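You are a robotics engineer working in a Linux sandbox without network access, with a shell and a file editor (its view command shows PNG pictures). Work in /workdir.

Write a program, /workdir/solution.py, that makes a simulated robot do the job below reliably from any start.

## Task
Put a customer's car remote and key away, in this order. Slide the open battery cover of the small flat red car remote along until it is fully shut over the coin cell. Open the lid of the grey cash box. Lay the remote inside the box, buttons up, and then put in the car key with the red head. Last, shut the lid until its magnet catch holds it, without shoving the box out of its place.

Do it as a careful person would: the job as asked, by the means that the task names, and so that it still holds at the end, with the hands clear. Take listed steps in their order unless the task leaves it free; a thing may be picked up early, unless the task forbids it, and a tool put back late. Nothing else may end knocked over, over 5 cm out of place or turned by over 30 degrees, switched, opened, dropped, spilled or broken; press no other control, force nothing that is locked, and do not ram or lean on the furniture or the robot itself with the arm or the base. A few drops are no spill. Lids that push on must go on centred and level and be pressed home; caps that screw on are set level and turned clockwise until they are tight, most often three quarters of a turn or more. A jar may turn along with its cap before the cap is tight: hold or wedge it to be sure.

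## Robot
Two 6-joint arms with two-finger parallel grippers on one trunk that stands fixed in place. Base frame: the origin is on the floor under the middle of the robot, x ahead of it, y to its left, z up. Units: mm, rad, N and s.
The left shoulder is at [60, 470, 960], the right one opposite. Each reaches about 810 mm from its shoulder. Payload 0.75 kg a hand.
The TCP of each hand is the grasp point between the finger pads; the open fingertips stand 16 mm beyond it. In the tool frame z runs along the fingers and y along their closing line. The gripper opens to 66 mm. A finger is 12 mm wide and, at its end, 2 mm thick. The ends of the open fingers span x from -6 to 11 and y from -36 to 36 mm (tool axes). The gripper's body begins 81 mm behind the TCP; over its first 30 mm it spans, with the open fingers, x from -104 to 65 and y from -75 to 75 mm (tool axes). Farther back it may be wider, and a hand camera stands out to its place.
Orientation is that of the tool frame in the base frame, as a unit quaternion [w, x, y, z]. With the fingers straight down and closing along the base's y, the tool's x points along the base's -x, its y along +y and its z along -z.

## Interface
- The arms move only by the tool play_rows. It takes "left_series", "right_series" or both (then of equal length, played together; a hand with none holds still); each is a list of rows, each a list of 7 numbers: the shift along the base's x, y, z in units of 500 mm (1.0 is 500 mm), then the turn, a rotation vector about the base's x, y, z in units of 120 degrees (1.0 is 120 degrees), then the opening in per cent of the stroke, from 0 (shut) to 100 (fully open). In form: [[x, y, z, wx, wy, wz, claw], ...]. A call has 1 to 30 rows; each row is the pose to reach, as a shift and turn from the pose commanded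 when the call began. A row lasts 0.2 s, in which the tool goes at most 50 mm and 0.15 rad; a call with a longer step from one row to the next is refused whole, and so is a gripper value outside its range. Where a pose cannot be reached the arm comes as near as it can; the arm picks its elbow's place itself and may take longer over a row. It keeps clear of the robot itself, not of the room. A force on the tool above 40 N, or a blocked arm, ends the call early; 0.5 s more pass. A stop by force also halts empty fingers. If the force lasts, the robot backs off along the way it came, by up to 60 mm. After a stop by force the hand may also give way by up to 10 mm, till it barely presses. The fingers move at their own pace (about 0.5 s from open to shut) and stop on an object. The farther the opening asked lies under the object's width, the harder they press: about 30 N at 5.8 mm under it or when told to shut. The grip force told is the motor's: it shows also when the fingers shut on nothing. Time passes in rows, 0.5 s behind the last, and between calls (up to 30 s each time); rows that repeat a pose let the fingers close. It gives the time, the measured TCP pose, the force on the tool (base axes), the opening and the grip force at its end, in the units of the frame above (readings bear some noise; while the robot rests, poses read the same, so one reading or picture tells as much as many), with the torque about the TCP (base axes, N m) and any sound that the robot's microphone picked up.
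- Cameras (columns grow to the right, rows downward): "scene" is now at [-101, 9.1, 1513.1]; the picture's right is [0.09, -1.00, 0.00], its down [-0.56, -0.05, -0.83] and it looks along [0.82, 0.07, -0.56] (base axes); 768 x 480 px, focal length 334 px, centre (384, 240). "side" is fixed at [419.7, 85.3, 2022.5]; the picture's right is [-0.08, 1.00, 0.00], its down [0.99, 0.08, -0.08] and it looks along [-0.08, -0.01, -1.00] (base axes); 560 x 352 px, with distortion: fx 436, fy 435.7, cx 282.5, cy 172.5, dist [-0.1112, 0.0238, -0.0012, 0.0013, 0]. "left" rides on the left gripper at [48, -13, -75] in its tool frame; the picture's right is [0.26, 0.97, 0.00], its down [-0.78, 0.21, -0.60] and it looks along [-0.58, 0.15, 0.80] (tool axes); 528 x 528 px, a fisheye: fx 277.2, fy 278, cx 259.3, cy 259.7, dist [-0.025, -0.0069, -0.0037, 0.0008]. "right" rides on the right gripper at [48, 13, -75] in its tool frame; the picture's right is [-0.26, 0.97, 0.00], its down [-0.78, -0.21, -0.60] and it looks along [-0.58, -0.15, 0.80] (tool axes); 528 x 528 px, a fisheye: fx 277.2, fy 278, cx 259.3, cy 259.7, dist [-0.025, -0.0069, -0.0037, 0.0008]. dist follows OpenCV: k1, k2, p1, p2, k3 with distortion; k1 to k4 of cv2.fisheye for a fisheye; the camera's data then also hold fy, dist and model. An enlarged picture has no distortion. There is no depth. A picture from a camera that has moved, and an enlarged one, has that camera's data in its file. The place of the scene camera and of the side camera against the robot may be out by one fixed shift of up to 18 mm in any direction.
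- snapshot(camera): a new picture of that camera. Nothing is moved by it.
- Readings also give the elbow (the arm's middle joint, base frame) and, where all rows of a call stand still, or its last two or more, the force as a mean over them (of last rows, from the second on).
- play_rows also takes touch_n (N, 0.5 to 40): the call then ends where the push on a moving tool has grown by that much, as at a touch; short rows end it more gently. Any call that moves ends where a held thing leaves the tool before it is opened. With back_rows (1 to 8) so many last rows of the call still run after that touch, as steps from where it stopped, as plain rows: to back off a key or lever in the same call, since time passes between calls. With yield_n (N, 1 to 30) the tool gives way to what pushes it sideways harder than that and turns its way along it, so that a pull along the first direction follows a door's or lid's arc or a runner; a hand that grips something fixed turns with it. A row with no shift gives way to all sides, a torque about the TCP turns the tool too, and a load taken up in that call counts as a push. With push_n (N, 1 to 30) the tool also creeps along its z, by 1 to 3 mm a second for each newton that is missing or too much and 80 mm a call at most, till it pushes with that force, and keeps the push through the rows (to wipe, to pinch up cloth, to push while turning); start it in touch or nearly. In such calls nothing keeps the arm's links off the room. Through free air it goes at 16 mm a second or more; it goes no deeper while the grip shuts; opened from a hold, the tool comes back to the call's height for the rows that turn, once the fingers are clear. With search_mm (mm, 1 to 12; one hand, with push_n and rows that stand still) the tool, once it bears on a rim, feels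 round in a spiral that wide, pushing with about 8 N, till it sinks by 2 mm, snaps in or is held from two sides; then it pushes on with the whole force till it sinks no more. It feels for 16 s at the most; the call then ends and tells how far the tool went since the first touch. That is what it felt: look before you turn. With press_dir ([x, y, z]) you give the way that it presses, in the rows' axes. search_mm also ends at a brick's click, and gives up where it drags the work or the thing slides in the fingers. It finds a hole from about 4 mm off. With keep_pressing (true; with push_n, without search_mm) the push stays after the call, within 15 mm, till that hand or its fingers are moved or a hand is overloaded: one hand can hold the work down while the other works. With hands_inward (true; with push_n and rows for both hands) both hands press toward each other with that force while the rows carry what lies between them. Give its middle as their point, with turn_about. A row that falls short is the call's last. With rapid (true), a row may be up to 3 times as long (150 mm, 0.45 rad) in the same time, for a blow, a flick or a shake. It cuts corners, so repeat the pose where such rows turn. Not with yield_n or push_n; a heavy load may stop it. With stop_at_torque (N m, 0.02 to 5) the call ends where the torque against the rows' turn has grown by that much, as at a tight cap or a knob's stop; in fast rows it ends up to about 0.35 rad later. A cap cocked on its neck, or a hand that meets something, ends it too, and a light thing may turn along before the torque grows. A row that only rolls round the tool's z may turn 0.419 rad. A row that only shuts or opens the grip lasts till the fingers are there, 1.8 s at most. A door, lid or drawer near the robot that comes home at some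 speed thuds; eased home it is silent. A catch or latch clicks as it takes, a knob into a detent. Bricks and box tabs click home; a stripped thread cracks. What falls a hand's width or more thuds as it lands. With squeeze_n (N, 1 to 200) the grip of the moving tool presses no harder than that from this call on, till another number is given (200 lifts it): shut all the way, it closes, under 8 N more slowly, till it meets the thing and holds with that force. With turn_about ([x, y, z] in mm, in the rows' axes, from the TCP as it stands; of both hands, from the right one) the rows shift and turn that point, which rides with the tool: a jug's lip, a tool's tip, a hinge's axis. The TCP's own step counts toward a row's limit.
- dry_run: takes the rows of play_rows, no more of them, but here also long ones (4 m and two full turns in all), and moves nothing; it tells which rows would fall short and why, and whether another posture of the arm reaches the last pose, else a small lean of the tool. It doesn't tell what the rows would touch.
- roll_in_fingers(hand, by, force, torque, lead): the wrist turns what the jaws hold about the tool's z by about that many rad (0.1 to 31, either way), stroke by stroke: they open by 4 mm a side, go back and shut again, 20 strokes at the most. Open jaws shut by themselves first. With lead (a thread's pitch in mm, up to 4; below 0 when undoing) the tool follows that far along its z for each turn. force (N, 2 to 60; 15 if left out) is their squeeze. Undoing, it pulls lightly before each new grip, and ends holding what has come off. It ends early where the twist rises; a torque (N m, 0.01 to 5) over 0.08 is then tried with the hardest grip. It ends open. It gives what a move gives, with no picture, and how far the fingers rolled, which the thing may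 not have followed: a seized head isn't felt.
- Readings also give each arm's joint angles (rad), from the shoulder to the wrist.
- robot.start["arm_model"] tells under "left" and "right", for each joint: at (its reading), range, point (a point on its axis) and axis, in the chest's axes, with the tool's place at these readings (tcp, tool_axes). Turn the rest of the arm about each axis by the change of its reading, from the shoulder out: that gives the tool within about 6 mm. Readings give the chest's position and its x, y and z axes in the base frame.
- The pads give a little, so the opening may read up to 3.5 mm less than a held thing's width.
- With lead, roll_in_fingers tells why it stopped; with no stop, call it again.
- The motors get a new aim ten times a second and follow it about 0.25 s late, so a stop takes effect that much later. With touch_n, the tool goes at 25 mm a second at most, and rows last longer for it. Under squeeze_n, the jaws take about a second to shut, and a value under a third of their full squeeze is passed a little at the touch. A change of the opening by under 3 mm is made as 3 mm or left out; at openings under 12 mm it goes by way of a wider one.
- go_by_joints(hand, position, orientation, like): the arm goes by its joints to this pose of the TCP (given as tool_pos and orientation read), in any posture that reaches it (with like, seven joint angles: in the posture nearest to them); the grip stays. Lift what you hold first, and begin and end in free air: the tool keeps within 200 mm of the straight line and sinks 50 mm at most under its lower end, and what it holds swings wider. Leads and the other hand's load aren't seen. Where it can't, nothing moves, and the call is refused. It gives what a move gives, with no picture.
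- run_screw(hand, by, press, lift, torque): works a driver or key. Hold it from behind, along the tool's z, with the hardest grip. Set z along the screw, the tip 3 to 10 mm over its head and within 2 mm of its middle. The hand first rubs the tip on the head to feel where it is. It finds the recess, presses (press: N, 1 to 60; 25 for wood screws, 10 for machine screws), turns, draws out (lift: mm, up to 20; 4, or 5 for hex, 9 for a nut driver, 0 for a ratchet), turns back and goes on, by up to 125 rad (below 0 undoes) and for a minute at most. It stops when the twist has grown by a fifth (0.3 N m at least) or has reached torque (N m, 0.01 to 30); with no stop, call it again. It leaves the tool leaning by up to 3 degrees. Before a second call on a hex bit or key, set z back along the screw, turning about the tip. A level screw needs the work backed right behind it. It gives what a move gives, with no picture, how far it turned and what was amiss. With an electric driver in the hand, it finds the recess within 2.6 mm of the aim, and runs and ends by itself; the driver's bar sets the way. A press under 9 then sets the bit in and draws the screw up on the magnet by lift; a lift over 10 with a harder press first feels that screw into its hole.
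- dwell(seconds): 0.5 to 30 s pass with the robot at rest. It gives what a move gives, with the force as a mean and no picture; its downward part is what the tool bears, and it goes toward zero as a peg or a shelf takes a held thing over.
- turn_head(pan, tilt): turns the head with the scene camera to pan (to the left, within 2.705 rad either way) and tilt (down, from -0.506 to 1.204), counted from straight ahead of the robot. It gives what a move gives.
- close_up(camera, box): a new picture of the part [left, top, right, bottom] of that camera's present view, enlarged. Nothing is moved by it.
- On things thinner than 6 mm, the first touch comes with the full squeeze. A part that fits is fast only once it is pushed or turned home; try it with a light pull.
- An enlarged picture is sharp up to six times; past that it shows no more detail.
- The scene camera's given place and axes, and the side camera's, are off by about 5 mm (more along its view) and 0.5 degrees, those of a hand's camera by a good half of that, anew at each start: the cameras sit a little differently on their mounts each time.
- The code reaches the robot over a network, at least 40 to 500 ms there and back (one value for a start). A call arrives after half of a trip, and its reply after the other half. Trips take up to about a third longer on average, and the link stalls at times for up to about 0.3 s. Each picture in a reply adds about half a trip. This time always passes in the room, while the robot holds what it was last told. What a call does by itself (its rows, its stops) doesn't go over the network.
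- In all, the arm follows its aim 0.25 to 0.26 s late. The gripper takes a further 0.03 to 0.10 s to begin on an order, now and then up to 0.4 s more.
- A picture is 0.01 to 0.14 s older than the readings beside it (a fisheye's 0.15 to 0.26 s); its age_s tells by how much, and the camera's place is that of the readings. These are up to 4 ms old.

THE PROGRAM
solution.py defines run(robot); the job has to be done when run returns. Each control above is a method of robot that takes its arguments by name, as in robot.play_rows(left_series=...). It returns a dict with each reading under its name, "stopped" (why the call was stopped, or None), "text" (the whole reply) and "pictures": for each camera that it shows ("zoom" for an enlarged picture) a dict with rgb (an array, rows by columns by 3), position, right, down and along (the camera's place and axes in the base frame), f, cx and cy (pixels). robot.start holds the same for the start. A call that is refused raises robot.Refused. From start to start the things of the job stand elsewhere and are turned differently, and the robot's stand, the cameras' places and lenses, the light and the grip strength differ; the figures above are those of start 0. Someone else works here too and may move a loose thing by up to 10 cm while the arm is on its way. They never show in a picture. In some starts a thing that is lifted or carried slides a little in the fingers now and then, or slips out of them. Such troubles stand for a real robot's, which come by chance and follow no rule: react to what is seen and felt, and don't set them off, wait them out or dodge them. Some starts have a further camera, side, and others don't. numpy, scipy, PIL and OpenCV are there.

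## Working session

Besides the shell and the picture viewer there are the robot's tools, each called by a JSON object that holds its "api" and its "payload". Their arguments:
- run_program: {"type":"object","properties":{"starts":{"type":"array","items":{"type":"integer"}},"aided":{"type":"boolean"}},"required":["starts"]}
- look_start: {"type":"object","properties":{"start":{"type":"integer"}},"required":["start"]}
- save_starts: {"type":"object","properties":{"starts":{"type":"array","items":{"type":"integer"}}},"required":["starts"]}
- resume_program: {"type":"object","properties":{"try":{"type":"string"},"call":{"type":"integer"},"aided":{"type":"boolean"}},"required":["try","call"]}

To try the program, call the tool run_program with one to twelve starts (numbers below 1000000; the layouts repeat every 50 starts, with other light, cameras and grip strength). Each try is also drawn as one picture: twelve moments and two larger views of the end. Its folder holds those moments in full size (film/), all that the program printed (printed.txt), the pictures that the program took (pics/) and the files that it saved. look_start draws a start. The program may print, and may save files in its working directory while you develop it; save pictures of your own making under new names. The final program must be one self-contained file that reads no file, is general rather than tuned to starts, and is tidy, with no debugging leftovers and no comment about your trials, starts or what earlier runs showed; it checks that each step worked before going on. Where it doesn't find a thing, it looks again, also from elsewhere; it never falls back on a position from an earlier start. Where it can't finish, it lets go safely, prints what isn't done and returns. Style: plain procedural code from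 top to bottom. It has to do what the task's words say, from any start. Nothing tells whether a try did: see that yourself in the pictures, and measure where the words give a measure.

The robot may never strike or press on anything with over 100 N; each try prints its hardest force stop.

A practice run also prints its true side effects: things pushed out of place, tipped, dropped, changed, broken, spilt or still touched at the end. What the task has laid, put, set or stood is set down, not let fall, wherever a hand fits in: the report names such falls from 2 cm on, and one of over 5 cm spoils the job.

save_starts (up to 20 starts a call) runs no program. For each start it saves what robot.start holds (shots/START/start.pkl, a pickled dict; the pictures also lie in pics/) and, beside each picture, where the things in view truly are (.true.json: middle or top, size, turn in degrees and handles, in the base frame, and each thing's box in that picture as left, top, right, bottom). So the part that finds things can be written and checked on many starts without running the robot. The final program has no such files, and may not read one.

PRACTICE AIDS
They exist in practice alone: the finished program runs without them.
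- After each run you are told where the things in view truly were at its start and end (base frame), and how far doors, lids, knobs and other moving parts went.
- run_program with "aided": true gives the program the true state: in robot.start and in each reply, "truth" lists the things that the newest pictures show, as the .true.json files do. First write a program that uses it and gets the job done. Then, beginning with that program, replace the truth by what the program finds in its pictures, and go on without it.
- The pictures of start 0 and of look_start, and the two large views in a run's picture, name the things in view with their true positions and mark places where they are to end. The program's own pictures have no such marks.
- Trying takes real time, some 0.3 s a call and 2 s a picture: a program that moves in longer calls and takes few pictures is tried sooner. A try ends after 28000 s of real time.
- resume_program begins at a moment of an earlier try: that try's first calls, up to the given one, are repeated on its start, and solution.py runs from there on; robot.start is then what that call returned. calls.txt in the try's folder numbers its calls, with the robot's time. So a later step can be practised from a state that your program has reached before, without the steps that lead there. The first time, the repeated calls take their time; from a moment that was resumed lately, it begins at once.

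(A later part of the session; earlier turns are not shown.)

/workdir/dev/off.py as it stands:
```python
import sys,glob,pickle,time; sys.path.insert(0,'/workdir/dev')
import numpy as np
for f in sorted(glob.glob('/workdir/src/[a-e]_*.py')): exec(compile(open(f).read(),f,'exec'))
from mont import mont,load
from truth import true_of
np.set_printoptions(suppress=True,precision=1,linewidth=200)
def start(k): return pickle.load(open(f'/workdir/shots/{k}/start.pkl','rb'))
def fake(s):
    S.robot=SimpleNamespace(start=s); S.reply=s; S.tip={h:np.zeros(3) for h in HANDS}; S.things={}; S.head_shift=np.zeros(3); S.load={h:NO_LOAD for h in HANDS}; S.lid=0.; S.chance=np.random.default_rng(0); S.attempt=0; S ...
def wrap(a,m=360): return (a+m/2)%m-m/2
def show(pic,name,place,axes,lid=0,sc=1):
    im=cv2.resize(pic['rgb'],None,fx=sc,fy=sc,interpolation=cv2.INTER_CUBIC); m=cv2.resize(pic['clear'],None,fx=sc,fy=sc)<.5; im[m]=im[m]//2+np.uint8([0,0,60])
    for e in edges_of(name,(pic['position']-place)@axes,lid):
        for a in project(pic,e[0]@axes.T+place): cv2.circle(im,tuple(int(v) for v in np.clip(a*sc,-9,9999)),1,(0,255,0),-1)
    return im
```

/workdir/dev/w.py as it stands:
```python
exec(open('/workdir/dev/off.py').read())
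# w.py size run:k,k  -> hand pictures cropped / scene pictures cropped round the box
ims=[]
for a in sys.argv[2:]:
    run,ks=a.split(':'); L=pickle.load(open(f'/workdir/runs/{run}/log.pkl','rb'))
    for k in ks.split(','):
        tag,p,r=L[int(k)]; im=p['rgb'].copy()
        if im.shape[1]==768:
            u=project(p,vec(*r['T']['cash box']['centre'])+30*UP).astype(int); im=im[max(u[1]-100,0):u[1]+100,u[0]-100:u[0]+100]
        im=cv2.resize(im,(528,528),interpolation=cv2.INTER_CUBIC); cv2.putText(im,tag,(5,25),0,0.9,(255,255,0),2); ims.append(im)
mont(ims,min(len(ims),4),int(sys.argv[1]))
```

```bash
cd /workdir; sed -n 76,137p runs/046_start1/log.txt | cut -c1-170
```

```text
  180 survey#24 @88 {'b': [455, -14, -9], 'r': [340, -198, 140]} lid 105 | lid 105.0 piv [463.0, 74.0, 935.0] cov 0.0 rem [334.0, -192.0, 886.0] key [311.0, 208.0, 883.0]
  190  travel r e [-0.8  3.6 -2. ] q [0.79, 0.66, 0.99, -0.04, 1.89, -0.09]
  190 sight#25 remote ok q1.00 lid0 d [-7.6  6.9 -2.6] tilt [1.8 5.2 0. ] tip [ -7.  -11.9  98.5]
  193  move r at [-0.4 -2.3 34.5] w63.0 g0 F[-1 -2  4] e [-0.4 -1.5 -3.4]
  193 sight#26 remote ok q0.99 lid0 d [-9.1  7.4 -0.3] tilt [2.3 5.3 0. ] tip [-1.9 -3.  32.3]
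  195  move r at [-0.2  2.9 11.8] w63.0 g0 F[-1 -5  5] e [-0.2 -1.7 -1.1]
  197  move r at [-0.8  3.6  3.6] w62.8 g0 F[ -1 -11  19] e [-0.8 -1.1  3.7]
  198  stay r at [-0.8  3.5  3.7] w62.8 g0 F[1 2 0]
  200  stay r at [-1.4  3.3  3.7] w39.4 g20 F[0 4 1]
  203  move r at [ 0.4 -7.7 79.6] w39.4 g20 F[ 1 11 -8] e [ 0.4 -0.3 -1.3]
  212  travel r e [-0.6  1.2 -0.4] q [0.83, 0.72, 0.92, 0.23, 1.17, 2.5]
  212 sight#27 box ok q0.71 lid105 d [-5.8 -0.6 -0.3] tilt [1.2 2.9 0. ] tip [-35.1  -5.7  84.8]
  217  move r at [-44.7   2.6  19.6] w39.4 g21 F[3 4 6] e [-4.7  0.1 -1.3]
  219  move r at [-46.5   5.4   8.8] w39.4 g20 F[-5 -8 16] e [-6.5  0.7  6.9]
  222  stay r at [-49.1   5.7   9.2] w53.9 g0 F[4 7 4]
  224  move r at [-53.4  -4.   71.8] w54.0 g0 F[-1 -2 -8] e [-4.3  1.  -7.4]
  224 sight#28 remote ok q0.99 lid0 d [0. 0. 0.] tilt [3.5 4.4 0. ] tip [-5.6 -5.4 67. ]
  224 carry remote r c1 True
  224 == layi-rem True [449 -11 -9]
  230  travel r e [ 0.1 -0.6  7.5] q [0.0, -0.14, 1.39, 0.0, 1.89, 0.0]
  230 survey#29 @109 {'b': [454, -14, -9], 'k': [318, 226, -104]} lid 105 | lid 105.0 piv [462.0, 74.0, 934.0] cov 0.0 rem [400.0, 1.0, 890.0] key [311.0, 208.0, 883.0]
  238  travel l e [-1.9  1.9 -2.7] q [-0.34, 0.09, 1.84, -0.7, 1.22, 1.73]
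  238 sight#30 key ok q0.67 lid0 d [ -3.7  21.8 -17.3] tilt [0.  0.1 0. ] tip [ -0.8   6.5 113.6]
  241  move l at [-5.2 -0.5 39.6] w47.4 g0 F[-1  2  6] e [-0.7 -0.5  0.6]
  241 sight#31 key ok q0.59 lid0 d [ -8.9  20.5 -19.3] tilt [0.1 0.4 0. ] tip [-8.1  3.9 41.6]
  244  move l at [ 4.1 -1.2 13.1] w47.4 g0 F[-1  2  7] e [ 0.1 -1.2 -0.9]
  246  move l at [ 3.2 -0.9  4.3] w45.8 g0 F[-5 -5 17] e [-0.7 -0.9  3.3]
  247  stay l at [ 3.1 -1.6  4.5] w46.9 g0 F[ 0 -3 -6]
  249  stay l at [ 2.9 -1.9  5. ] w25.1 g20 F[ 1 -3  0]
  252  move l at [-14.6   0.8  89.8] w25.1 g20 F[  2   0 -10] e [0.4 0.8 7.8]
  262  travel l e [ 0.2 -7.1  1.7] q [-1.04, 0.91, 0.68, 0.54, 1.16, -1.0]
  262 sight#32 box NONE q0.00 lid0 d [0. 0. 0.] tilt [0. 0. 0.] tip [ 6.3 -7.  87.8]
  266  move l at [17.  -8.3 28.9] w25.1 g20 F[-3  0 11] e [-3.6 -8.3  6.9]
  269  move l at [ 21.3 -14.   29.1] w25.1 g20 F[-18  14  20] e [ -2.7 -14.   26.1]
  271  stay l at [ 19.4 -19.8  30.1] w40.0 g0 F[  9 -10   2]
  274  move l at [ -1.2 -26.5 105.7] w40.0 g0 F[ 0  2 -9] e [-3.5 -6.7  5.6]
  274 sight#33 key NONE q0.00 lid0 d [0. 0. 0.] tilt [0. 0. 0.] tip [-21.2 -26.5 101.7]
  274 carry key l c3 False
  274 == putt-key False [450 -13 -9]
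  276  stay l at [-23.7 -33.2 104.6] w54.4 g0 F[ 10 -14   4]
  279  move l at [-33.6 -38.8 186. ] w54.4 g0 F[-8 11 -8] e [-3.1 -6.4  4. ]
  284  travel l e [-8.9 -0.1 12.6] q [0.0, -0.14, 1.39, 0.0, 1.89, 0.0]
  284 survey#34 @132 {'b': [449, -17, -9], 'k': [488, -3, -2]} lid 105 | lid 105.0 piv [464.0, 72.0, 934.0] cov 0.0 rem [401.0, 0.0, 890.0] key [501.0, 0.0, 887.0]
  291  travel r e [-9.9  7.3 -8.9] q [1.04, 0.94, 0.59, -0.59, 1.31, 1.14]
  291 sight#35 key ok q0.85 lid0 d [ 0.4 -4.1 -5.4] tilt [1.  5.4 0. ] tip [-29.7  11.5  95.5]
  294  move r at [-10.3   1.4  25.1] w48.0 g0 F[-14 -21  -2] e [ -5.7   1.4 -13.9]
  294 sight#36 key ok q0.87 lid0 d [-5.8 -3.3 -1.7] tilt [1.1 5.4 0. ] tip [-4.1  0.5 21.5]
  296  move r at [-1.3 -3.3  3.3] w47.9 g0 F[-15 -24   0] e [ -5.3  -3.3 -10.7]
  297  move r at [2.7 0.7 2.6] w47.2 g0 F[-4 -2 12] e [-1.3  0.7  1.6]
  298  stay r at [3.2 0.1 2.4] w48.1 g0 F[13 22 10]
  301  stay r at [1.6 1.5 2.7] w25.1 g20 F[4 8 7]
  304  move r at [-19.8  -1.4  61.7] w24.9 g20 F[-1 -4 -8] e [ -4.8  -1.4 -20.4]
  308  travel r e [-3.3 -0.9 -8.7] q [1.01, 0.72, 1.01, -0.56, 1.0, 1.02]
  308 sight#37 box ok q0.74 lid105 d [-4.6  4.1 -6.2] tilt [-0.3  5.1  0. ] tip [ 8.4 -9.5 83.5]
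  313  move r at [18.5 -0.9 16.5] w24.9 g20 F[2 3 5] e [-2.1 -1.1 -5.6]
  315  move r at [20.6  1.1  7.9] w24.9 g20 F[ -6 -10  16] e [-3.1 -0.3  4.8]
  317  stay r at [22.5 -0.1  8.2] w39.4 g0 F[2 3 6]
  320  move r at [ 3.3 -6.4 66.1] w39.6 g0 F[ 0 -1 -8] e [ -3.2  -0.5 -12.1]
  320 sight#38 key ok q1.00 lid0 d [0. 0. 0.] tilt [0.2 9.1 0. ] tip [24.6  3.6 57.4]
  320 carry key r c6 True
  320 == putt-key True [452 -11 -9]
  325  travel r e [-3.2 -0.  15.4] q [0.0, -0.14, 1.39, 0.0, 1.89, 0.0]
```

```bash
cd /workdir; for f in dev/e*.py dev/x*.py dev/p*.py; do echo "$f: $(grep -m2 '^#\|\"\"\"' $f | cut -c1-110 | tr '\n' ' ') [$(grep -ci 'lock' $f)]"; done; ls runs | tr '\n' ' '; cat dev/x3.py
```

```text
dev/e1.py:  [0]
dev/e10.py:  [0]
dev/e11.py:  [0]
dev/e12.py:  [0]
dev/e13.py:  [0]
dev/e14.py:  [0]
dev/e15.py:  [1]
dev/e16.py:  [0]
dev/e17.py:  [0]
dev/e2.py:  [0]
dev/e3.py:  [0]
dev/e4.py:  [1]
dev/e5.py:  [0]
dev/e6.py:  [0]
dev/e7.py:  [0]
dev/e8.py:  [0]
dev/e9.py:  [0]
dev/exp.py:  [1]
dev/x1.py:  [0]
dev/x2.py:  [0]
dev/x3.py:  [0]
dev/x4.py:  [0]
dev/x5.py:  [1]
dev/x6.py:  [1]
dev/p1.py: sub('src/e_3lid.py','''    """The best way to take the lid's side edge between the fingers through its whole s ''','''    """The best way to take the lid's side edge between the fingers through its whole swing, and its co  [2]
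dev/p2.py:  [0]
dev/p3.py:  [0]
dev/p4.py: sub('src/e_3lid.py','''"""Lifts the tab with a fingertip, harder and harder, till the magnet lets go, and hold  [0]
dev/p5.py:  [0]
002_start1 005_start2 005_start6 006_start6 007_start6 008_start6 009_start4 009_start6 010_start4 011_start6 012_start10 013_start10 014_start22 014_start26 014_start4 015_start6 016_start6 017_start6 018_start6 019_start4 020_start6 021_start6 022_start6 023_start6 024_start6 025_start6 026_start1 026_start6 027_start4 027_start9 028_start9 029_start9 030_start9 031_start26 031_start36 031_start4 031_start43 031_start7 032_start33 033_start1 034_start28 035_start4 036_start4 037_start34 037_start4 038_start7 039_start7 040_start34 040_start7 041_start31 041_start34 042_start31 042_start34 043_start31 044_start31 045_start31 046_start0 046_start1 046_start10 046_start12 047_start12 def break_catch(hand, tab):
    def height(): return (in_frame(hand)[0] - tab.offset)[2]
    arrive(hand, "box", *under_tab(tab, 32, 100))
    move(hand, [under_tab(tab, 22, 46)], 12)
    sight(hand, "box")
    move(hand, [under_tab(tab, 12, 42), under_tab(tab, 0, 42)], 4, 2 * EY)
    for force in range(8, 30, 2):
        ok = stay(hand, 60, 1, force * UP + 2 * EY); peek('x')
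        note('ramp', force, S.reply[hand + '_grip_force'], box_truth(), hand_txt(OTHER[hand]))
        if not ok or height() > 75: break
    raise Stuck('experiment over')grep: warning: stray \ before "
grep: warning: stray \ before "
grep: warning: stray \ before "
grep: warning: stray \ before "
grep: warning: stray \ before "
grep: warning: stray \ before "
grep: warning: stray \ before "
grep: warning: stray \ before "
grep: warning: stray \ before "
grep: warning: stray \ before "
grep: warning: stray \ before "
grep: warning: stray \ before "
grep: warning: stray \ before "
grep: warning: stray \ before "
grep: warning: stray \ before "
grep: warning: stray \ before "
grep: warning: stray \ before "
grep: warning: stray \ before "
grep: warning: stray \ before "
grep: warning: stray \ before "
grep: warning: stray \ before "
grep: warning: stray \ before "
grep: warning: stray \ before "
grep: warning: stray \ before "
grep: warning: stray \ before "
grep: warning: stray \ before "
grep: warning: stray \ before "
grep: warning: stray \ before "
grep: warning: stray \ before "
grep: warning: stray \ before "
grep: warning: stray \ before "
grep: warning: stray \ before "
grep: warning: stray \ before "
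grep: warning: stray \ before "
grep: warning: stray \ before "
grep: warning: stray \ before "
grep: warning: stray \ before "
grep: warning: stray \ before "
grep: warning: stray \ before "
grep: warning: stray \ before "
grep: warning: stray \ before "
grep: warning: stray \ before "
grep: warning: stray \ before "
grep: warning: stray \ before "
grep: warning: stray \ before "
grep: warning: stray \ before "
grep: warning: stray \ before "
grep: warning: stray \ before "
grep: warning: stray \ before "
grep: warning: stray \ before "
grep: warning: stray \ before "
grep: warning: stray \ before "
grep: warning: stray \ before "
grep: warning: stray \ before "
grep: warning: stray \ before "
grep: warning: stray \ before "
grep: warning: stray \ before "
grep: warning: stray \ before "
grep: warning: stray \ before "
grep: warning: stray \ before "
grep: warning: stray \ before "
grep: warning: stray \ before "
grep: warning: stray \ before "
grep: warning: stray \ before "
grep: warning: stray \ before "
grep: warning: stray \ before "
grep: warning: stray \ before "
grep: warning: stray \ before "
grep: warning: stray \ before "
grep: warning: stray \ before "
grep: warning: stray \ before "
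grep: warning: stray \ before "
grep: warning: stray \ before "
grep: warning: stray \ before "
grep: warning: stray \ before "
grep: warning: stray \ before "
grep: warning: stray \ before "
grep: warning: stray \ before "
grep: warning: stray \ before "
grep: warning: stray \ before "
grep: warning: stray \ before "
grep: warning: stray \ before "
grep: warning: stray \ before "
grep: warning: stray \ before "
grep: warning: stray \ before "
grep: warning: stray \ before "
grep: warning: stray \ before "
```

```bash
cd /workdir; cat runs/047_start12/log.txt | cut -c1-200; grep -n "plan \|hold_box\|break_catch\|==" runs/046_start12/log.txt | cut -c1-200
```

```text
   66 survey#0 @50 {'b': [519, 83, -90], 'r': [449, -129, 121], 'k': [355, 178, -3]} lid 0 | lid -0.0 piv [606.0, 80.0, 934.0] cov 0.0 rem [445.0, -131.0, 886.0] key [381.0, 175.0, 883.0]
   66 plan 3.1 left hold [-129.3  -61.    -2.4] [ 4.8  0.  -8.7] tab -25.0 [-4.9  8.5 -2.1] way [ -1.  -1. 110.] [  0.   5.   0. -20.]
   76  travel l e [ 0.9 -0.1 -7. ] q [-0.36, 0.44, 1.26, -0.49, 1.28, -2.04]
   76 sight#1 box ok q0.84 lid0 d [-4.7  3.1 -1. ] tilt [-1.6  1.   0. ] tip [-123.7  -60.6  126.6]
   78  move l at [-143.5  -62.3   87.8] w0.0 g24 F[1 2 6] e [-2.2 -1.2 -4.8]
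   80  move l at [-139.5  -59.2   68.8] w0.0 g24 F[0 2 5] e [-0.2  1.8 -0.8]
   80 sight#2 box ok q0.93 lid0 d [-8.5 -0.6  1.4] tilt [ 2.7 -0.6  0. ] tip [-143.   -56.4   66.4]
   83  move l at [-126.6  -62.5   62.1] w0.0 g24 F[ 0  4 -6] e [ 1.7 -1.4 -2.6]
   85  move l at [-122.5  -60.7   47. ] w0.0 g24 F[-1  6 13] e [2.8 0.4 4.4]
   87  move l at [-119.9  -62.7   47.4] w0.0 g24 F[-12 -10  19] e [ 0.6 -2.   0.3]
   87 hold_box l True lid -0.0
   95  travel r e [ -2.2   1.6 -12. ] q [1.25, 0.78, 1.21, -1.74, 0.71, 0.4]
   95 sight#4 box ok q0.83 lid-0 d [-0.4 -5.6  3.1] tilt [-1.2 -1.6  0. ] tip [ -27.8 -120.   114.2]
   98  move r at [ -22.1 -106.    76.1] w60.0 g0 F[-2  0  5] e [-0.5  0.5  0.7]
   98 sight#5 box ok q0.94 lid0 d [ 1.1 -3.9  1.7] tilt [-0.7 -1.4  0. ] tip [ -21.9 -107.3   77.5]
  102  move r at [-32.  -79.3  70.8] w60.0 g1 F[ 20 -14   4] e [ 0.5 -0.2 -0.6]
  103  stay r at [-32.7 -78.8  76.6] w60.6 g2 F[ -1  -3 -12]
  103 ramp 8 2.1 box [523.0, 74.0, 907.0] lid -0.0 piv [609.0, 77.0, 935.0] axis [-0.04, 1.0, 0.0] l at [-118.9  -62.4   47.4] w0.0 g24 F[-7 -1 23]
  104  stay r at [-32.9 -75.7  89. ] w60.9 g2 F[  2  -1 -13]
  104 ramp 10 2.4 box [527.0, 74.0, 908.0] lid 0.1 piv [613.0, 77.0, 934.0] axis [-0.04, 1.0, 0.0] l at [-116.5  -71.9   22.7] w0.0 g24 F[-1  1  5]
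  106  stay r at [-32.  -70.5 104.4] w60.9 g2 F[ -5   1 -14]
  106 ramp 12 1.7 box [530.0, 74.0, 915.0] lid 0.1 piv [619.0, 77.0, 933.0] axis [-0.04, 1.0, 0.0] l at [-116.5  -72.2   22.2] w0.0 g24 F[-1  0  5]
  110  travel l e [-1.7 -1.1  3.3] q [0.0, -0.14, 1.39, 0.0, 1.89, 0.0]
  110 STOP stopped in row 3 (right hand): the force on the tool passed its limit at 40 N (the reading
  112  travel r e [ 161.6  562.1 -151.5] q [0.0, -0.14, 1.39, 0.0, 1.89, 0.0]
36:   57 == shut-bat True [520 80 -90]
39:   64 plan 3.1 left hold [-129.4  -60.    -2.4] [ 4.8  0.  -8.7] tab -25.0 [-4.9  8.5 -2.1] way [ -1.  -1. 110.] [  0.   5.   0. -20.]
48:   85 hold_box l True lid -0.0
57:  102 break_catch r False lid 0.1
59:  104 == open-box False [525 75 -88]
67:  124 plan 2.8 left hold [-129.3  -34.4   -2.5] [ 4.8 -1.5 -8.6] tab -25.0 [-4.9  8.5 -2.1] way [ -1.  -1. 140.] [  0.  25.   0. -20.]
76:  146 hold_box l True lid -0.0
84:  162 break_catch r False lid 0.1
86:  163 == open-box False [526 61 -82]
94:  184 plan 2.6 left hold [-129.3  -35.6   -2.5] [ 4.8  1.5 -8.6] tab -25.0 [ 3.3  9.2 -2.1] way [ -1.  -1. 140.] [-30.   5.   0.   0.]
109:  221 hold_box l True lid -0.0
117:  239 break_catch r True lid -0.0
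125:  258 == open-box False [558 -3 -43]
133:  279 plan 4.0 left hold [-129.3  -34.4   -2.5] [ 4.8 -1.5 -8.6] tab -25.0 [ 6.3  7.5 -2.1] way [ -1.  -1. 140.] [-30.  25.   0.   0.]
142:  301 hold_box l True lid -0.0
152:  321 break_catch r False lid -0.0
153:  321 == open-box False [566 -8 -42]
161:  347 plan 3.6 left hold [-129.3  -35.3   -2.6] [ 4.8 -4.4 -7.6] tab -25.0 [ 4.9  8.5 -2.1] way [ -1.  -1. 140.] [-30.   5.   0.  20.]
176:  378 hold_box l True lid -0.0
185:  396 break_catch r True lid -0.0
194:  417 == open-box False [585 -15 -40]
```

```bash
cd /workdir; grep -n -i "lock" dev/e4.py dev/e15.py | grep -vi "clock\|block" | cut -c1-200; for i in 5 6 7 8 9 10 11 12 13 14 15 16 17; do echo "--- e$i"; head -c 420 dev/e$i.py | tr '\n' ' ' | cut -c1-330; echo; done; OMP_NUM_THREADS=1 python3 dev/w.py 528 047_start12:2,4,5
```

```text
--- e5
def run(robot):     init(robot); h='right'     R=frame((0,0,-1),(0,1,0))     go(h,A(400,-200,1050),R,hold=3); jerr(h,'start'); print(joints(h),ik(h,*pose(S['r'],h)))     def st(d,sp,waits=0):         go(h,S['cmd'][h][0]+d,speed=sp); jerr(h,f'{d} v{sp}')         for i in range(waits): go(h,hold=4); jerr(h,'  wait')     st((0,0,-6

--- e6
def run(robot):     init(robot); lag_init(); T=truth(); h='right'     for g in SH: find_tips(robot.start['pictures'][g],robot.start,g)     t=T['red car remote']; P=A(*t['centre'][:2],880,np.radians(t['yaw']),0,0,0); ey=Rz(P[3])[:,1]; ex=Rz(P[3])[:,0]     R=frame((0,0,-1),-ey if ey[1]<0 else ey)     mv(h,P[:3]+A(0,0,140),R); mv(h

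--- e7
def run(robot):     init(robot); lag_init(); T=truth(); h='right'     for g in SH: find_tips(robot.start['pictures'][g],robot.start,g)     l=T['cash box lid']; H=A(*l['pivot']); ey=unit((H-A(*l['handles'][0]))*[1,1,0]); ex=np.cross(ey,(0,0,1)); B=H-86.5*ey; B[2]=880     a=ex if ex[1]>0 else -ex     R=frame(a*0.6+A(0,0,-1),-ey if

--- e8
def run(robot):     init(robot); lag_init(); T=truth()     for g in SH: find_tips(robot.start['pictures'][g],robot.start,g)     S['r']=robot.turn_head(pan=0.0,tilt=0.8)     B,ex,ey,H=box_truth(); best=None     for h in SH:         for b in np.radians(np.arange(-50,51,10)):             for s in (1,-1):                 R=frame(ex*

--- e9
def run(robot):     init(robot); lag_init(); T=truth()     for g in SH: find_tips(robot.start['pictures'][g],robot.start,g)     S['r']=robot.turn_head(pan=0.1,tilt=0.8)     B,ex,ey,H=box_truth(); ez=A(0,0,1); W=lambda x,y,z:B+x*ex+y*ey+z*ez     h='left'; g='right'     t=np.radians(20); a=np.radians(15)     z=np.cos(t)*(np.cos(a)

--- e10
ez=A(0,0,1) def see_box(h,t,R,tag,reaches=(20,15,10,6,4,2,1.5,1.5)):     p=snap(h,tag); clear_view(p,S['r'],h); t,R,q=fit_pose(p,box_model,t,R,reaches)     print(tag,'box',t,np.degrees(logR(R@Rz(-np.arctan2(R[1,0],R[0,0])))),round(q,2),'tip in box',(tip(h)-t)@R); return t,R def jump(h,t,R):     S['r']=S['robot'].go_by_joints(han

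--- e11
def run(robot):     B,Q=begin(robot); h='left'; t=np.radians(35); z=A(0,np.cos(t),-np.sin(t)); Rb=frame(z,A(1,0,0))     if Rb[2,0]<0: Rb=frame(z,A(-1,0,0))     lead=5*Rb[:,0]     jump(h,B+Q@A(0,-140,110),Q@Rb); B,Q=see_box(h,B,Q,'a')     for x,zz in ((0,30),(25,30),(25,14),(50,47),(50,60),(50,70),(15,60)):         R=S['E'][h]@Q@

--- e12
def run(robot):     B,Q=begin(robot); h='right'; t=np.radians(35); z=A(0,np.cos(t),-np.sin(t)); Rb=frame(z,A(1,0,0))     if Rb[2,0]<0: Rb=frame(z,A(-1,0,0))     lead=5*Rb[:,0]; out=[]     jump(h,B+Q@A(0,-140,110),Q@Rb); B,Q=see_box(h,B,Q,'a')     for x,zz in ((0,31),(-24,31),(24,12),(-48,47),(48,60),(-48,70),(0,60)):         R=S

--- e13
def run(robot):     B,Q=begin(robot); h='left'; t=np.radians(17); z=A(np.cos(t),0,-np.sin(t)); Rb=frame(z,ez)     if abs(ik(h,B,Q@Rb)[5])>1.6: Rb=frame(z,-ez)     out=[]     jump(h,B+Q@A(-190,-30,120),Q@Rb); B,Q=see_box(h,B,Q,'a'); R=S['E'][h]@Q@Rb     move(h,[(B+Q@A(-160,-30,75),R,0)],speed=15); B,Q=see_box(h,B,Q,'b',(10,6,4,2,

--- e14
def run(robot):     B,Q=begin(robot); h='left'; t=np.radians(48); z=A(np.cos(t),0,-np.sin(t)); Rb=frame(z,ez)     if abs(ik(h,B,Q@Rb)[5])>1.6: Rb=frame(z,-ez)     up=Rb[:,1]*np.sign(Rb[2,1]); lead=11.6*up     out=[]     jump(h,B+Q@A(-170,-50,130),Q@Rb); B,Q=see_box(h,B,Q,'a'); R=S['E'][h]@Q@Rb     move(h,[(B+Q@(A(-140,-50,70)-le

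--- e15
def hold_down(h,B,Q,y=-50,force=14):     t=np.radians(78); z=A(np.cos(t),0,-np.sin(t)); Rb=frame(z,A(0,1,0)); c=20     if Rb[0,0]<0: Rb=frame(z,A(0,-1,0))     lead=5*Rb[:,0]     jump(h,B+Q@A(-160,y,130),Q@Rb); B,Q=see_box(h,B,Q,'a'); R=S['E'][h]@Q@Rb     move(h,[(B+Q@(A(-135,y,68)-lead),R,c)],speed=15); B,Q=see_box(h,B,Q,'b',(10

--- e16
def run(robot):     B,Q=begin(robot); h='left'; out=[]; y=-50     for name,tilt in (('y',62),('-x',68),('+x',78)):         t=np.radians(tilt); z=A(np.cos(t),0,-np.sin(t))         if name=='y':             Rb=frame(z,ez)             if abs(ik(h,B,Q@Rb)[5])>1.6: Rb=frame(z,-ez)             lead=11.6*Rb[:,1]*np.sign(Rb[2,1]); c=30 

--- e17
def run(robot):     B,Q=begin(robot); h='left'; S['r']=robot.turn_head(pan=0.35,tilt=0.6); p=snap('scene'); eye=p['position']     C=A(400,200,1180); v=unit(C-eye); z=unit(np.cross(v,ez))     for tag,R in (('y',frame(z,v)),('x',frame(z,np.cross(v,z))),('z',frame(v,A(0,1,0)))):         if abs(ik(h,C,R)[5])>2: R=R@Rz(np.pi)        
```

View /workdir/v/m.png

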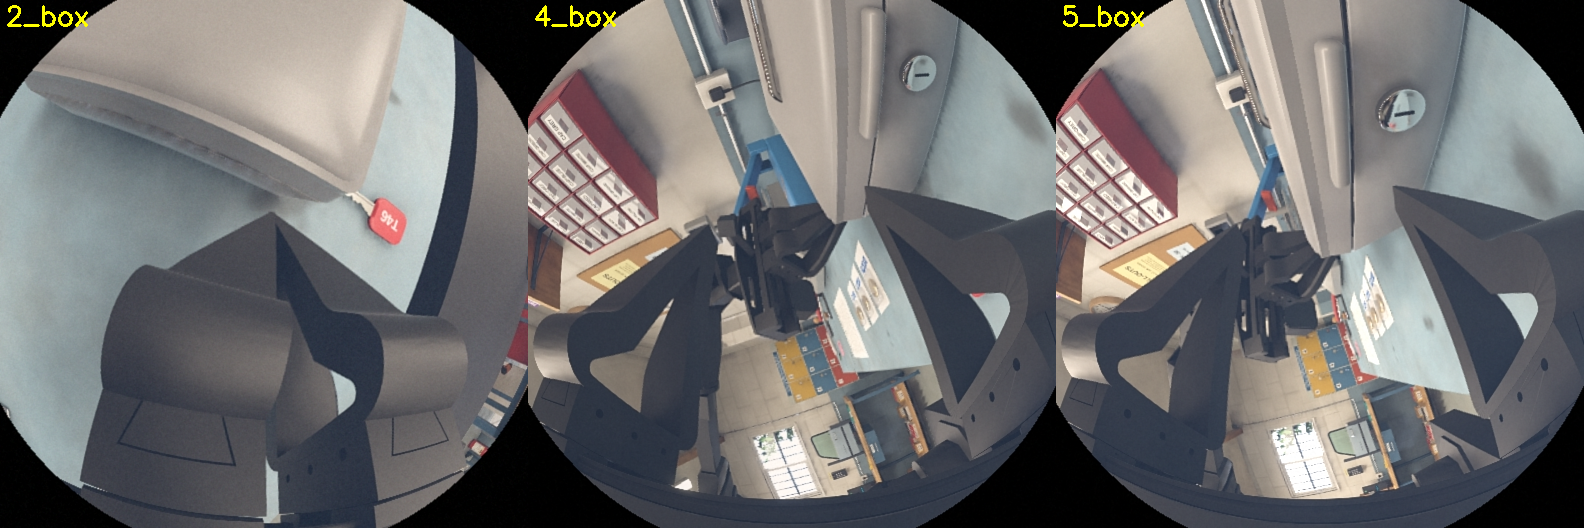

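```bash
cd /workdir; for r in 015 016 017 018 019 020 021 022 023; do echo "== $r"; grep -v "^[ab] box" runs/${r}_*/printed.txt | head -14 | cut -c1-190; done
```

```text
== 015
tips left [ 1.44  1.11 21.42] 0.9523809523809523
tips right [-0.43  1.55 15.05] 0.9642857142857143
1 [-1.03  0.56  1.79  1.91  0.76 -0.78]
-1 [-1.03  0.56  1.79  1.91  0.76  2.36]
 left t 3.6 p [ 350.9  102.1 1048.3] err [ 1.4  2.1 -1.7] [0.2 0.5 0.7] F [-0.7, -0.1, 4.9] w 66.0 None
          5.2 e [ 0.2 -1.3 -6.4] [ 0.4  0.8 -0.1] F [ 0 -3  4] w 40.0 0.0 
   trim [-1.1 -1.   2.2] [ -2. -13.   4.   5.   9.  -1.] [-4. -3.  2.  6.  4. -3.]
   trim [ 2.  -0.6  3.7] [ 4.  3. -2. -6. -4.  3.] [  3.  -2. -10.  -8.   1.   6.]
   trim [ 0.9 -0.4  1. ] [-3.  2. 10.  8. -1. -6.] [ 1.  1. -3.  3.  1. -0.]
         10.7 e [-0.6  0.3 -0.4] [ 0.1 -0.2  0.1] F [-7  9  4] w 40.0 0.0 
in       12.3 e [-0.1 -0.9 -0. ] [-0.2  0.1  0.1] F [-7 10  3] w 40.0 0.1 
    in lid -0.0 [518.0, 80.0, 956.0] 0 [880.0, 933.0] []
0.0 18.2 [-77.62  16.54  68.83]
    grip lid -0.0 [520.0, 80.0, 956.0] 0 [880.0, 933.0] []
== 016
tips left [ 1.44  1.11 21.42] 0.9523809523809523
tips right [-0.43  1.55 15.05] 0.9642857142857143
1 [-1.03  0.56  1.79  1.91  0.76 -0.78]
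-1 [-1.03  0.56  1.79  1.91  0.76  2.36]
 left t 3.6 p [ 350.7  101.9 1048.6] err [ 1.2  1.9 -1.4] [0.2 0.4 0.8] F [-0.6, -0.6, 5.0] w 66.0 None
          5.2 e [ 0.3 -0.9 -6.1] [0.3 0.7 0.1] F [-1 -2  5] w 40.0 0.0 
   trim [ 0.  -0.2  2.1] [ -1. -13.   5.   7.   6.  -1.] [-2. -2. -4. -7.  4. 14.]
   trim [ 0.4 -0.8  1. ] [  2.   2.   4.   7.  -4. -14.] [ 3. -2.  3. 15. -5.  0.]
   trim [ 0.4 -2.8  2.6] [ -3.   2.  -3. -15.   5.  -0.] [ -1.  -1. -12. -10.  -4.   6.]
         10.8 e [-0.7  0.4 -1.2] [-0.1  0.   0.1] F [-8 10  3] w 40.0 0.0 
in       12.9 e [-0.8  0.8 -0.1] [ 0.5 -0.1 -0.1] F [-8  9  3] w 40.0 0.0 
    in lid -0.0 [518.0, 80.0, 956.0] 0 [880.0, 933.0] []
in       14.2 e [-0.9  0.4 -1.2] [ 0.4 -0.  -0.1] F [-8 10  3] w 40.0 0.0 
    in lid -0.0 [518.0, 80.0, 956.0] 0 [880.0, 933.0] []
== 017
tips left [ 1.44  1.11 21.42] 0.9523809523809523
tips right [-0.43  1.55 15.05] 0.9642857142857143
[-0.53  0.32  2.01 -2.13  0.24 -1.25]
          6.2 e [ 1.3 -5.2 -0.5] [-0.1 -0.1 -0.5] F [-10   4   3] w 54.0 0.1 
          8.6 e [-0.4  1.7  1.2] [ 0.2 -0.2  0.2] F [-12   6   6] w 54.2 0.3 
c box [532.9   65.44 877.69] [-6.21  2.17 -0.11] 0.42 tip in box [-114.55  -80.02   49.96]
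in w 54.2 0.3 F [-12.   6.   6.] tq [ 0.25 -0.12  0.11] lag [ -7.  -4.  14.   2. -12.  -0.] lid -0.0 [523.0, 79.0, 956.0]
pinch w 25.6 7.2 F [-2.  4. -0.] tq [-0.17  0.07  0.03] lag [-1. 13.  8. -7. -2.  4.] lid -0.0 [530.0, 75.0, 956.0]
STOP stopped in row 4 (left hand): the held thing left the tool; the commanded pose is now the measured one
roll0 w 0.0 17.3 F [-0.  0.  2.] tq [ 0.36 -0.14  0.1 ] lag [0. 0. 0. 0. 0. 0.] lid -0.0 [534.0, 71.0, 956.0]
         19.0 e [3.3 0.9 8.6] [-0.6 -0.6  0.3] F [13 -6 -6] w 65.6 0.0 
off w 65.6 0.0 F [13. -6. -6.] tq [-0.25  0.04 -0.08] lag [ -1.  18. -11.  10.   6. -15.] lid -0.0 [534.0, 71.0, 956.0]
== 018
tips left [ 1.44  1.11 21.42] 0.9523809523809523
tips right [-0.43  1.55 15.05] 0.9642857142857143
p box [525.7  85.5 878.2] [-2.1 -0.7  1. ] 0.83 tip in box [  9.4 -84.6  26.4]
   contact [  9.4 -81.8  30.5]
p box [524.9  86.8 878.2] [-1.9 -0.8  1. ] 0.85 tip in box [ 26.6 -82.3  25.2]
   contact [ 26.6 -79.5  29.3]
p box [525.3  84.7 877.9] [-2.1 -0.9  1. ] 0.9 tip in box [ 22.3 -82.9  11.2]
   contact [ 22.3 -80.   15.3]
p box [524.6  86.  877.4] [-1.7 -0.4  1. ] 0.95 tip in box [ 53.7 -84.8  43. ]
   contact [ 53.7 -81.9  47.1]
p box [524.1  87.3 878.4] [-2.5 -0.   1. ] 0.9 tip in box [ 53.  -83.3  54.7]
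   contact [ 53.  -80.4  58.8]
p box [525.6  85.7 876.5] [-2.2 -0.4  1. ] 0.88 tip in box [ 48.5 -85.7  69.3]
   contact [ 48.5 -82.8  73.4]
== 019
tips left [ 1.74 -1.86 18.99] 1.0
tips right [ 2.43  0.09 17.61] 0.9642857142857143
o box [411.7   9.7 878.7] [-1.5 -4.   0.1] 0.84 tip in box [  0.1 -98.6  24.9]
p box [411.8  11.  879.3] [-1.7 -4.   0.1] 0.81 tip in box [ -0.1 -83.3  32.3]
p box [411.5  11.1 878.8] [-1.7 -4.1  0.1] 0.79 tip in box [ -0.9 -83.1  33.1]
p box [412.   12.2 879.3] [-1.7 -4.2  0.1] 0.79 tip in box [ -3.4 -83.9  32.6]
o box [411.4  12.1 878.1] [-1.8 -4.1  0. ] 0.82 tip in box [ -22.9 -101.4   30.2]
p box [408.2  14.1 878.3] [-1.9 -4.3  0. ] 0.76 tip in box [-22.  -83.4  31.8]
p box [408.3  15.5 878.5] [-1.8 -4.3  0.1] 0.75 tip in box [-22.  -84.1  32.4]
o box [413.2  13.  878.2] [-1.6 -3.6  0. ] 0.86 tip in box [ 12.5 -94.2  29.5]
STOP stopped in row 8 (right hand): the force on the tool passed its limit at 40 N (the readings are from after the stop); the commanded pose is now the measured one
p box [412.8  13.  878.6] [-1.8 -3.7  0. ] 0.86 tip in box [ 24.8 -85.4  30.6]
p box [413.4  13.9 878. ] [-1.8 -3.6  0. ] 0.84 tip in box [ 25.3 -83.   31. ]
p box [414.2  15.6 878.3] [-1.7 -3.6  0. ] 0.83 tip in box [ 24.  -82.9  32.3]
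== 020
tips left [ 1.44  1.11 21.42] 0.9523809523809523
tips right [-0.43  1.55 15.05] 0.9642857142857143
                                                                                                                                                                                              
45 [-128.3  -25.8   48.7] [0. 0. 0.] -0.0
45 [-120.2  -29.    47.9] [0. 0. 0.] -0.0
45 [-120.1  -28.7   48.6] [9. 0. 0.] -0.0
58 [-123.8  -25.8   60.8] [0. 0. 0.] -0.0
58 [-119.   -28.2   60.4] [0. 0. 0.] -0.0
58 [-118.7  -30.2   60.2] [5. 0. 0.] -0.0
61 [-123.5  -27.8   63.8] [0. 0. 0.] -0.0
61 [-117.9  -30.5   63.7] [0. 0. 0.] -0.0
61 [-117.8  -31.2   65.4] [7. 1. 0.] -0.0
64 [-123.7  -28.9   67.4] [0. 0. 0.] -0.0
64 [-117.5  -32.3   66.1] [0. 0. 0.] -0.0
== 021
tips left [ 1.44  1.11 21.42] 0.9523809523809523
tips right [-0.43  1.55 15.05] 0.9642857142857143
                                                                                                                                                                                              
in-126 [-127.4  -49.7   64.4] [0. 0. 0.] [ 3. 17. -2.] -0.0
in-122 [-121.4  -51.    66.4] [0. 0. 0.] [-2.  2. -6.] -0.0
in-119 [-121.4  -49.8   66.6] [3. 0. 0.] [-6. -8. -2.] -0.0
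z62 [-121.2  -50.    61.8] [4. 0. 0.] [-4.  2.  5.] -0.0
z58 [-122.8  -51.2   58.2] [5. 0. 0.] [-1.  2.  7.] -0.0
z54 [-123.1  -50.6   53.6] [5. 0. 0.] [-2.  2.  7.] -0.0
z50 [-123.   -50.5   52. ] [6. 0. 0.] [-5. -2.  8.] -0.0
z46 [-122.4  -50.    51.8] [6. 0. 0.] [-2. -1. 10.] -0.0
z42 [-123.   -50.1   51.2] [7. 1. 0.] [-2.  5. 14.] -0.0
z38 [-123.3  -49.6   51.1] [8. 1. 0.] [-3.  3. 17.] -0.0
z34 [-123.8  -48.7   50.8] [9. 1. 0.] [-7. -1. 18.] -0.0
== 022
tips left [ 1.44  1.11 21.42] 0.9523809523809523
tips right [-0.43  1.55 15.05] 0.9642857142857143
held [-124.1  -56.4   35.6] [-0.  1.  6.]
                                                                                                                                                                                              
in [  2.1 -80.4  40.2] [0. 0. 0.] [ 20. -10.   5.] -0.0 [-124.5  -56.5   33.7] []
z46 [  1.5 -81.4  40.2] [0. 0. 0.] [-2.  3. -5.] -0.0 [-124.6  -56.6   33.4] []
z50 [  1.1 -80.7  42.6] [0. 0. 0.] [-3.  2. -7.] -0.0 [-124.6  -57.    32.8] []
z54 [ -0.  -80.8  42.6] [0. 0. 0.] [-9.  2. -8.] -0.0 [-124.6  -57.1   32.5] []
z58 [  2.1 -80.6  44.8] [0. 0. 0.] [-7.  5. -8.] -0.0 [-124.7  -57.    32.4] []
z62 [  0.3 -80.7  48.6] [-0.  1.  0.] [ -8.   1. -10.] -0.0 [-124.7  -57.    32. ] []
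z66 [  1.5 -81.   51.1] [-0.  1.  0.] [-22.   7.  -8.] -0.0 [-124.7  -57.4   31.4] []
z70 [  1.3 -80.8  53.9] [-0.  1.  0.] [-16.   4. -10.] 0.0 [-124.7  -57.4   31. ] []
z74 [  2.5 -81.   54.5] [-0.  1.  0.] [  5.  -2. -12.] 0.1 [-124.7  -57.4   30.7] []
z78 [  1.8 -80.2  56.3] [-1.  1. -1.] [ -9.   3. -12.] 0.1 [-124.7  -57.5   30.4] []
== 023
tips left [ 1.44  1.11 21.42] 0.9523809523809523
tips right [-0.43  1.55 15.05] 0.9642857142857143
y [-0.36  0.49  1.26 -0.48  1.24 -0.24]
-x [-0.4   0.51  1.21 -0.37  1.29  1.25]
+x [-0.48  0.56  1.1  -0.19  1.39 -2.04]
                                                                                                                                                                                              
y [-120.1  -48.3   67.1] [0. 0.] [-1.  4. -6.]
f0 [-121.3  -48.7   60.6] [2. 0.] [-3.  2.  6.]
f0 [-123.3  -49.    51.8] [4. 0.] [-1.  2.  6.]
f4 [-123.1  -49.6   49.3] [4. 0.] [-6. -9.  4.]
f8 [-125.   -51.8   46.7] [4. 0.] [3. 6. 2.]
f14 [-125.8  -52.2   41.2] [4. 0.] [ -4. -11.   1.]
-x [-120.   -47.5   70.5] [ 2. -0.] [-10. -13.  -2.]
f0 [-121.8  -49.5   59.5] [ 4. -0.] [-3.  2.  6.]
```

```bash
cd /workdir; sed -n '72,86p;105,125p' runs/046_start12/log.txt | cut -c1-150; grep -h -A9 "hold_box" runs/046_start1/log.txt runs/046_start10/log.txt | cut -c1-120
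```

```text
  138 sight#22 box ok q0.90 lid0 d [-6.6  0.4 -0.1] tilt [2.5 0.5 0. ] tip [-138.6  -33.1   69. ]
  141  move l at [-125.5  -36.    65. ] w0.0 g26 F[ -7 -14  -1] e [ 2.8 -1.6  0.6]
  144  move l at [-122.8  -34.4   48.4] w0.0 g25 F[-3  3 12] e [ 2.5 -0.   5.9]
  146  move l at [-118.3  -34.5   48.4] w0.0 g26 F[-13 -14  20] e [ 2.5 -0.1 -0. ]
  146 hold_box l True lid -0.0
  153  travel r e [ 5.2 -6.  -0.4] q [1.21, 0.69, 1.37, -1.91, 0.62, 0.55]
  153 sight#24 box ok q0.82 lid0 d [ 1.6 -8.5  1.3] tilt [-0.7 -1.3  0. ] tip [ -22.9 -114.5  127.6]
  157  move r at [ -19.5 -105.4   70. ] w60.0 g0 F[-3  1  6] e [ 2.2  1.2 -5.3]
  157 sight#25 box ok q0.76 lid0 d [ -0.7 -10.8   2.9] tilt [-2.2 -2.1  0. ] tip [ -19.6 -103.2   68.4]
  160  move r at [-30.5 -77.5  71.7] w60.0 g0 F[ 18 -14   4] e [2.  1.6 0.3]
  160 STOP stopped in row 5 (right hand): the arm was blocked (hand on something outside); the comman
  162  move r at [-31.6 -74.4  82. ] w60.6 g3 F[ 3 -3  0] e [ 0.8  4.7 -7.3]
  162 break_catch r False lid 0.1
  163  move r at [-31.7 -74.5  81.6] w60.3 g2 F[-7  1 -2] e [-0.  -0.1  2.2]
  163 == open-box False [526 61 -82]
  213 sight#30 box ok q0.91 lid0 d [ -0.5 -11.4   3.6] tilt [0.6 1.  0. ] tip [-143.3  -30.3   72.7]
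  216  move l at [-125.9  -33.5   63.9] w0.0 g25 F[-16   0  -1] e [ 0.4  2.1 -0.5]
  219  move l at [-122.2  -31.5   46.8] w0.0 g26 F[-1  0  9] e [1.1 4.1 4.3]
  221  move l at [-120.9  -30.9   46.6] w0.0 g26 F[-18  -1  23] e [-0.7  0.6 -0.2]
  221 hold_box l True lid -0.0
  229  travel r e [  5.1  -9.1 -10.3] q [1.07, 0.45, 1.76, -2.03, 0.73, 0.74]
  229 sight#32 box ok q0.88 lid0 d [ 8.9 -8.2  0.7] tilt [-0.8 -1.4  0. ] tip [ -34.6 -122.5  118.4]
  232  move r at [ -24.  -108.    75.1] w60.9 g0 F[0 0 6] e [ 1.6 -1.1 -0.2]
  232 sight#33 box ok q0.88 lid0 d [10.  -5.7 -0.7] tilt [-0.8 -1.3  0. ] tip [ -24.3 -110.3   76.5]
  236  move r at [-16.7 -78.8  71.5] w60.9 g0 F[  2 -17   4] e [ 1.5 -1.   0.1]
  238  move r at [-15.5 -76.9 135.7] w59.7 g2 F[  2   2 -16] e [ 2.7  0.9 46.4]
  239  move r at [-17.3 -74.  156.7] w58.9 g0 F[ 0 -9 -4] e [ 0.9 -1.6 30.7]
  239 break_catch r True lid -0.0
  241  stay l at [-128.8  -27.5    6. ] w0.0 g26 F[ 3  1 -3]
  242  move l at [-151.5  -25.8   40.2] w0.0 g26 F[18  0 -2] e [2.2 1.7 4.2]
  254  travel l e [ 7.4  8.9 -5.5] q [-0.47, 0.35, 1.96, -2.17, 1.06, 0.7]
  254 sight#35 box ok q0.55 lid9 d [-5.1  3.4 -6.2] tilt [-3.8 -2.3  0. ] tip [-167.8  -11.1  168.9]
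  258  move l at [-150.6  -32.2  109.8] w66.1 g0 F[-11  -3   6] e [ 0.2 -1.9 -2.5]
  258 sight#36 box ok q0.41 lid11 d [-9.8 -1.2 -8.2] tilt [-6.5 -4.8  0. ] tip [-150.4  -28.5  111.8]
  258 ajar 0 lid -0.0
  258 == open-box False [558 -3 -43]
  114 hold_box l True lid -0.0
  118  travel r e [ -7.1   2.  -11.1] q [0.34, 0.41, 1.83, 1.61, 1.18, -0.64]
  118 sight#17 box ok q0.76 lid0 d [28.3 -6.9 15.2] tilt [4.5 1.  0. ] tip [ -57.4 -119.8  103. ]
  122  move r at [ -30.3 -109.6   67.5] w60.0 g0 F[-11  -6   4] e [-3.1 -2.9 -7.8]
  122 sight#18 box ok q0.77 lid0 d [32.3 -7.9 14.9] tilt [4.8 0.6 0. ] tip [ -33.5 -109.8   67.8]
  127  move r at [-31.4 -76.3  67. ] w60.0 g0 F[-10 -10   3] e [-0.4  0.5 -4.4]
  129  move r at [-29.9 -75.5 112. ] w60.4 g1 F[ -3  -4 -11] e [ 1.1  1.2 22.7]
  130  move r at [-31.4 -70.8 124.3] w60.4 g1 F[ -2  -4 -10] e [-0.4  0.4 -1.7]
  130 break_catch r True lid 12.6
  133  stay l at [-116.3  -31.4   46.9] w0.0 g16 F[ 0 -2  1]
--
   95 hold_box l True lid -0.0
  100  travel r e [-13.4   7.4 -21.4] q [0.32, 0.9, 0.9, 1.27, 1.25, 0.2]
  100 sight#17 box ok q0.92 lid0 d [-11.4   5.8   0.9] tilt [0.9 0.8 0. ] tip [  11.5 -113.1  102.8]
  103  move r at [  16.5 -102.7   56.8] w59.8 g0 F[ 0 -6  5] e [ -2.6   5.6 -14.3]
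  103 sight#18 box ok q0.93 lid0 d [-8.4  8.3  3.3] tilt [2.  1.3 0. ] tip [  14.4 -100.4   54.4]
  107  move r at [ 32.7 -91.6  55.8] w60.2 g1 F[-11   4  -2] e [ -5.8   0.8 -11.4]
  108  move r at [ 42.5 -78.6  98.2] w60.9 g2 F[  0  -1 -14] e [ 4.  13.8 13. ]
  110  move r at [ 41.4 -77.  117.5] w59.8 g0 F[ 1  0 -8] e [ 2.9  9.9 -4.4]
  110 break_catch r True lid -0.0
  112  stay l at [115.7 -15.5   0.9] w0.0 g18 F[-4 -7  3]
--
  201 hold_box l True lid -0.0
  206  travel r e [ -0.4  -0.8 -15.1] q [0.27, 0.9, 0.98, 1.37, 1.5, -0.3]
  206 sight#30 box ok q0.68 lid-0 d [ -8.3 -10.4   6.7] tilt [1.  1.2 0. ] tip [  19.9 -118.1  107.5]
  209  move r at [  15.1 -101.5   73. ] w59.8 g0 F[ 2 -4  4] e [-1.4  3.  -2.4]
  209 sight#31 box ok q0.74 lid-0 d [ -8.5 -10.4   5.3] tilt [1.4 1.4 0. ] tip [  15.7 -101.5   74.4]
  213  move r at [ 32.8 -80.2  70.1] w60.2 g0 F[ 11 -16  -7] e [-0.2  1.6 -1.3]
  214  move r at [ 33.7 -77.1 126.7] w60.5 g1 F[  0   0 -10] e [ 0.7  4.7 37.4]
  215  move r at [ 33.7 -74.7 131.4] w60.2 g1 F[ 14 -16  -5] e [0.7 1.7 5.4]
  215 break_catch r True lid 16.1
  217  stay l at [117.7 -25.4  47.6] w0.0 g18 F[ -4 -11  -1]
--
  275 hold_box l True lid -0.0
  284  travel r e [ -4.1   5.5 -17.5] q [0.27, 0.98, 0.85, 1.32, 1.67, 2.85]
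  284 sight#40 box ok q0.69 lid0 d [-8.2 -7.5  6.4] tilt [2.  1.8 0. ] tip [  26.4 -115.3  105.5]
  286  move r at [  17.9 -105.3   67.5] w59.8 g0 F[ 14 -15  -4] e [-1.1  0.4 -7.8]
  286 sight#41 box ok q0.72 lid0 d [-6.  -5.5  5.7] tilt [1.7 2.6 0. ] tip [  11.1 -104.7   68.1]
  290  move r at [ 32.5 -78.5  62.9] w60.2 g1 F[ 13 -19  -7] e [-0.3  2.  -8.4]
  292  move r at [ 32.5 -75.  124.2] w60.5 g1 F[-2  3 -9] e [-0.3  5.5 34.8]
  293  move r at [ 33.1 -73.2 122.1] w60.5 g2 F[ 13 -16  -7] e [ 0.3  1.7 -3.9]
  293 break_catch r True lid 11.9
  295  stay l at [121.7 -29.3  47.8] w0.0 g18 F[ -3 -10   0]
```

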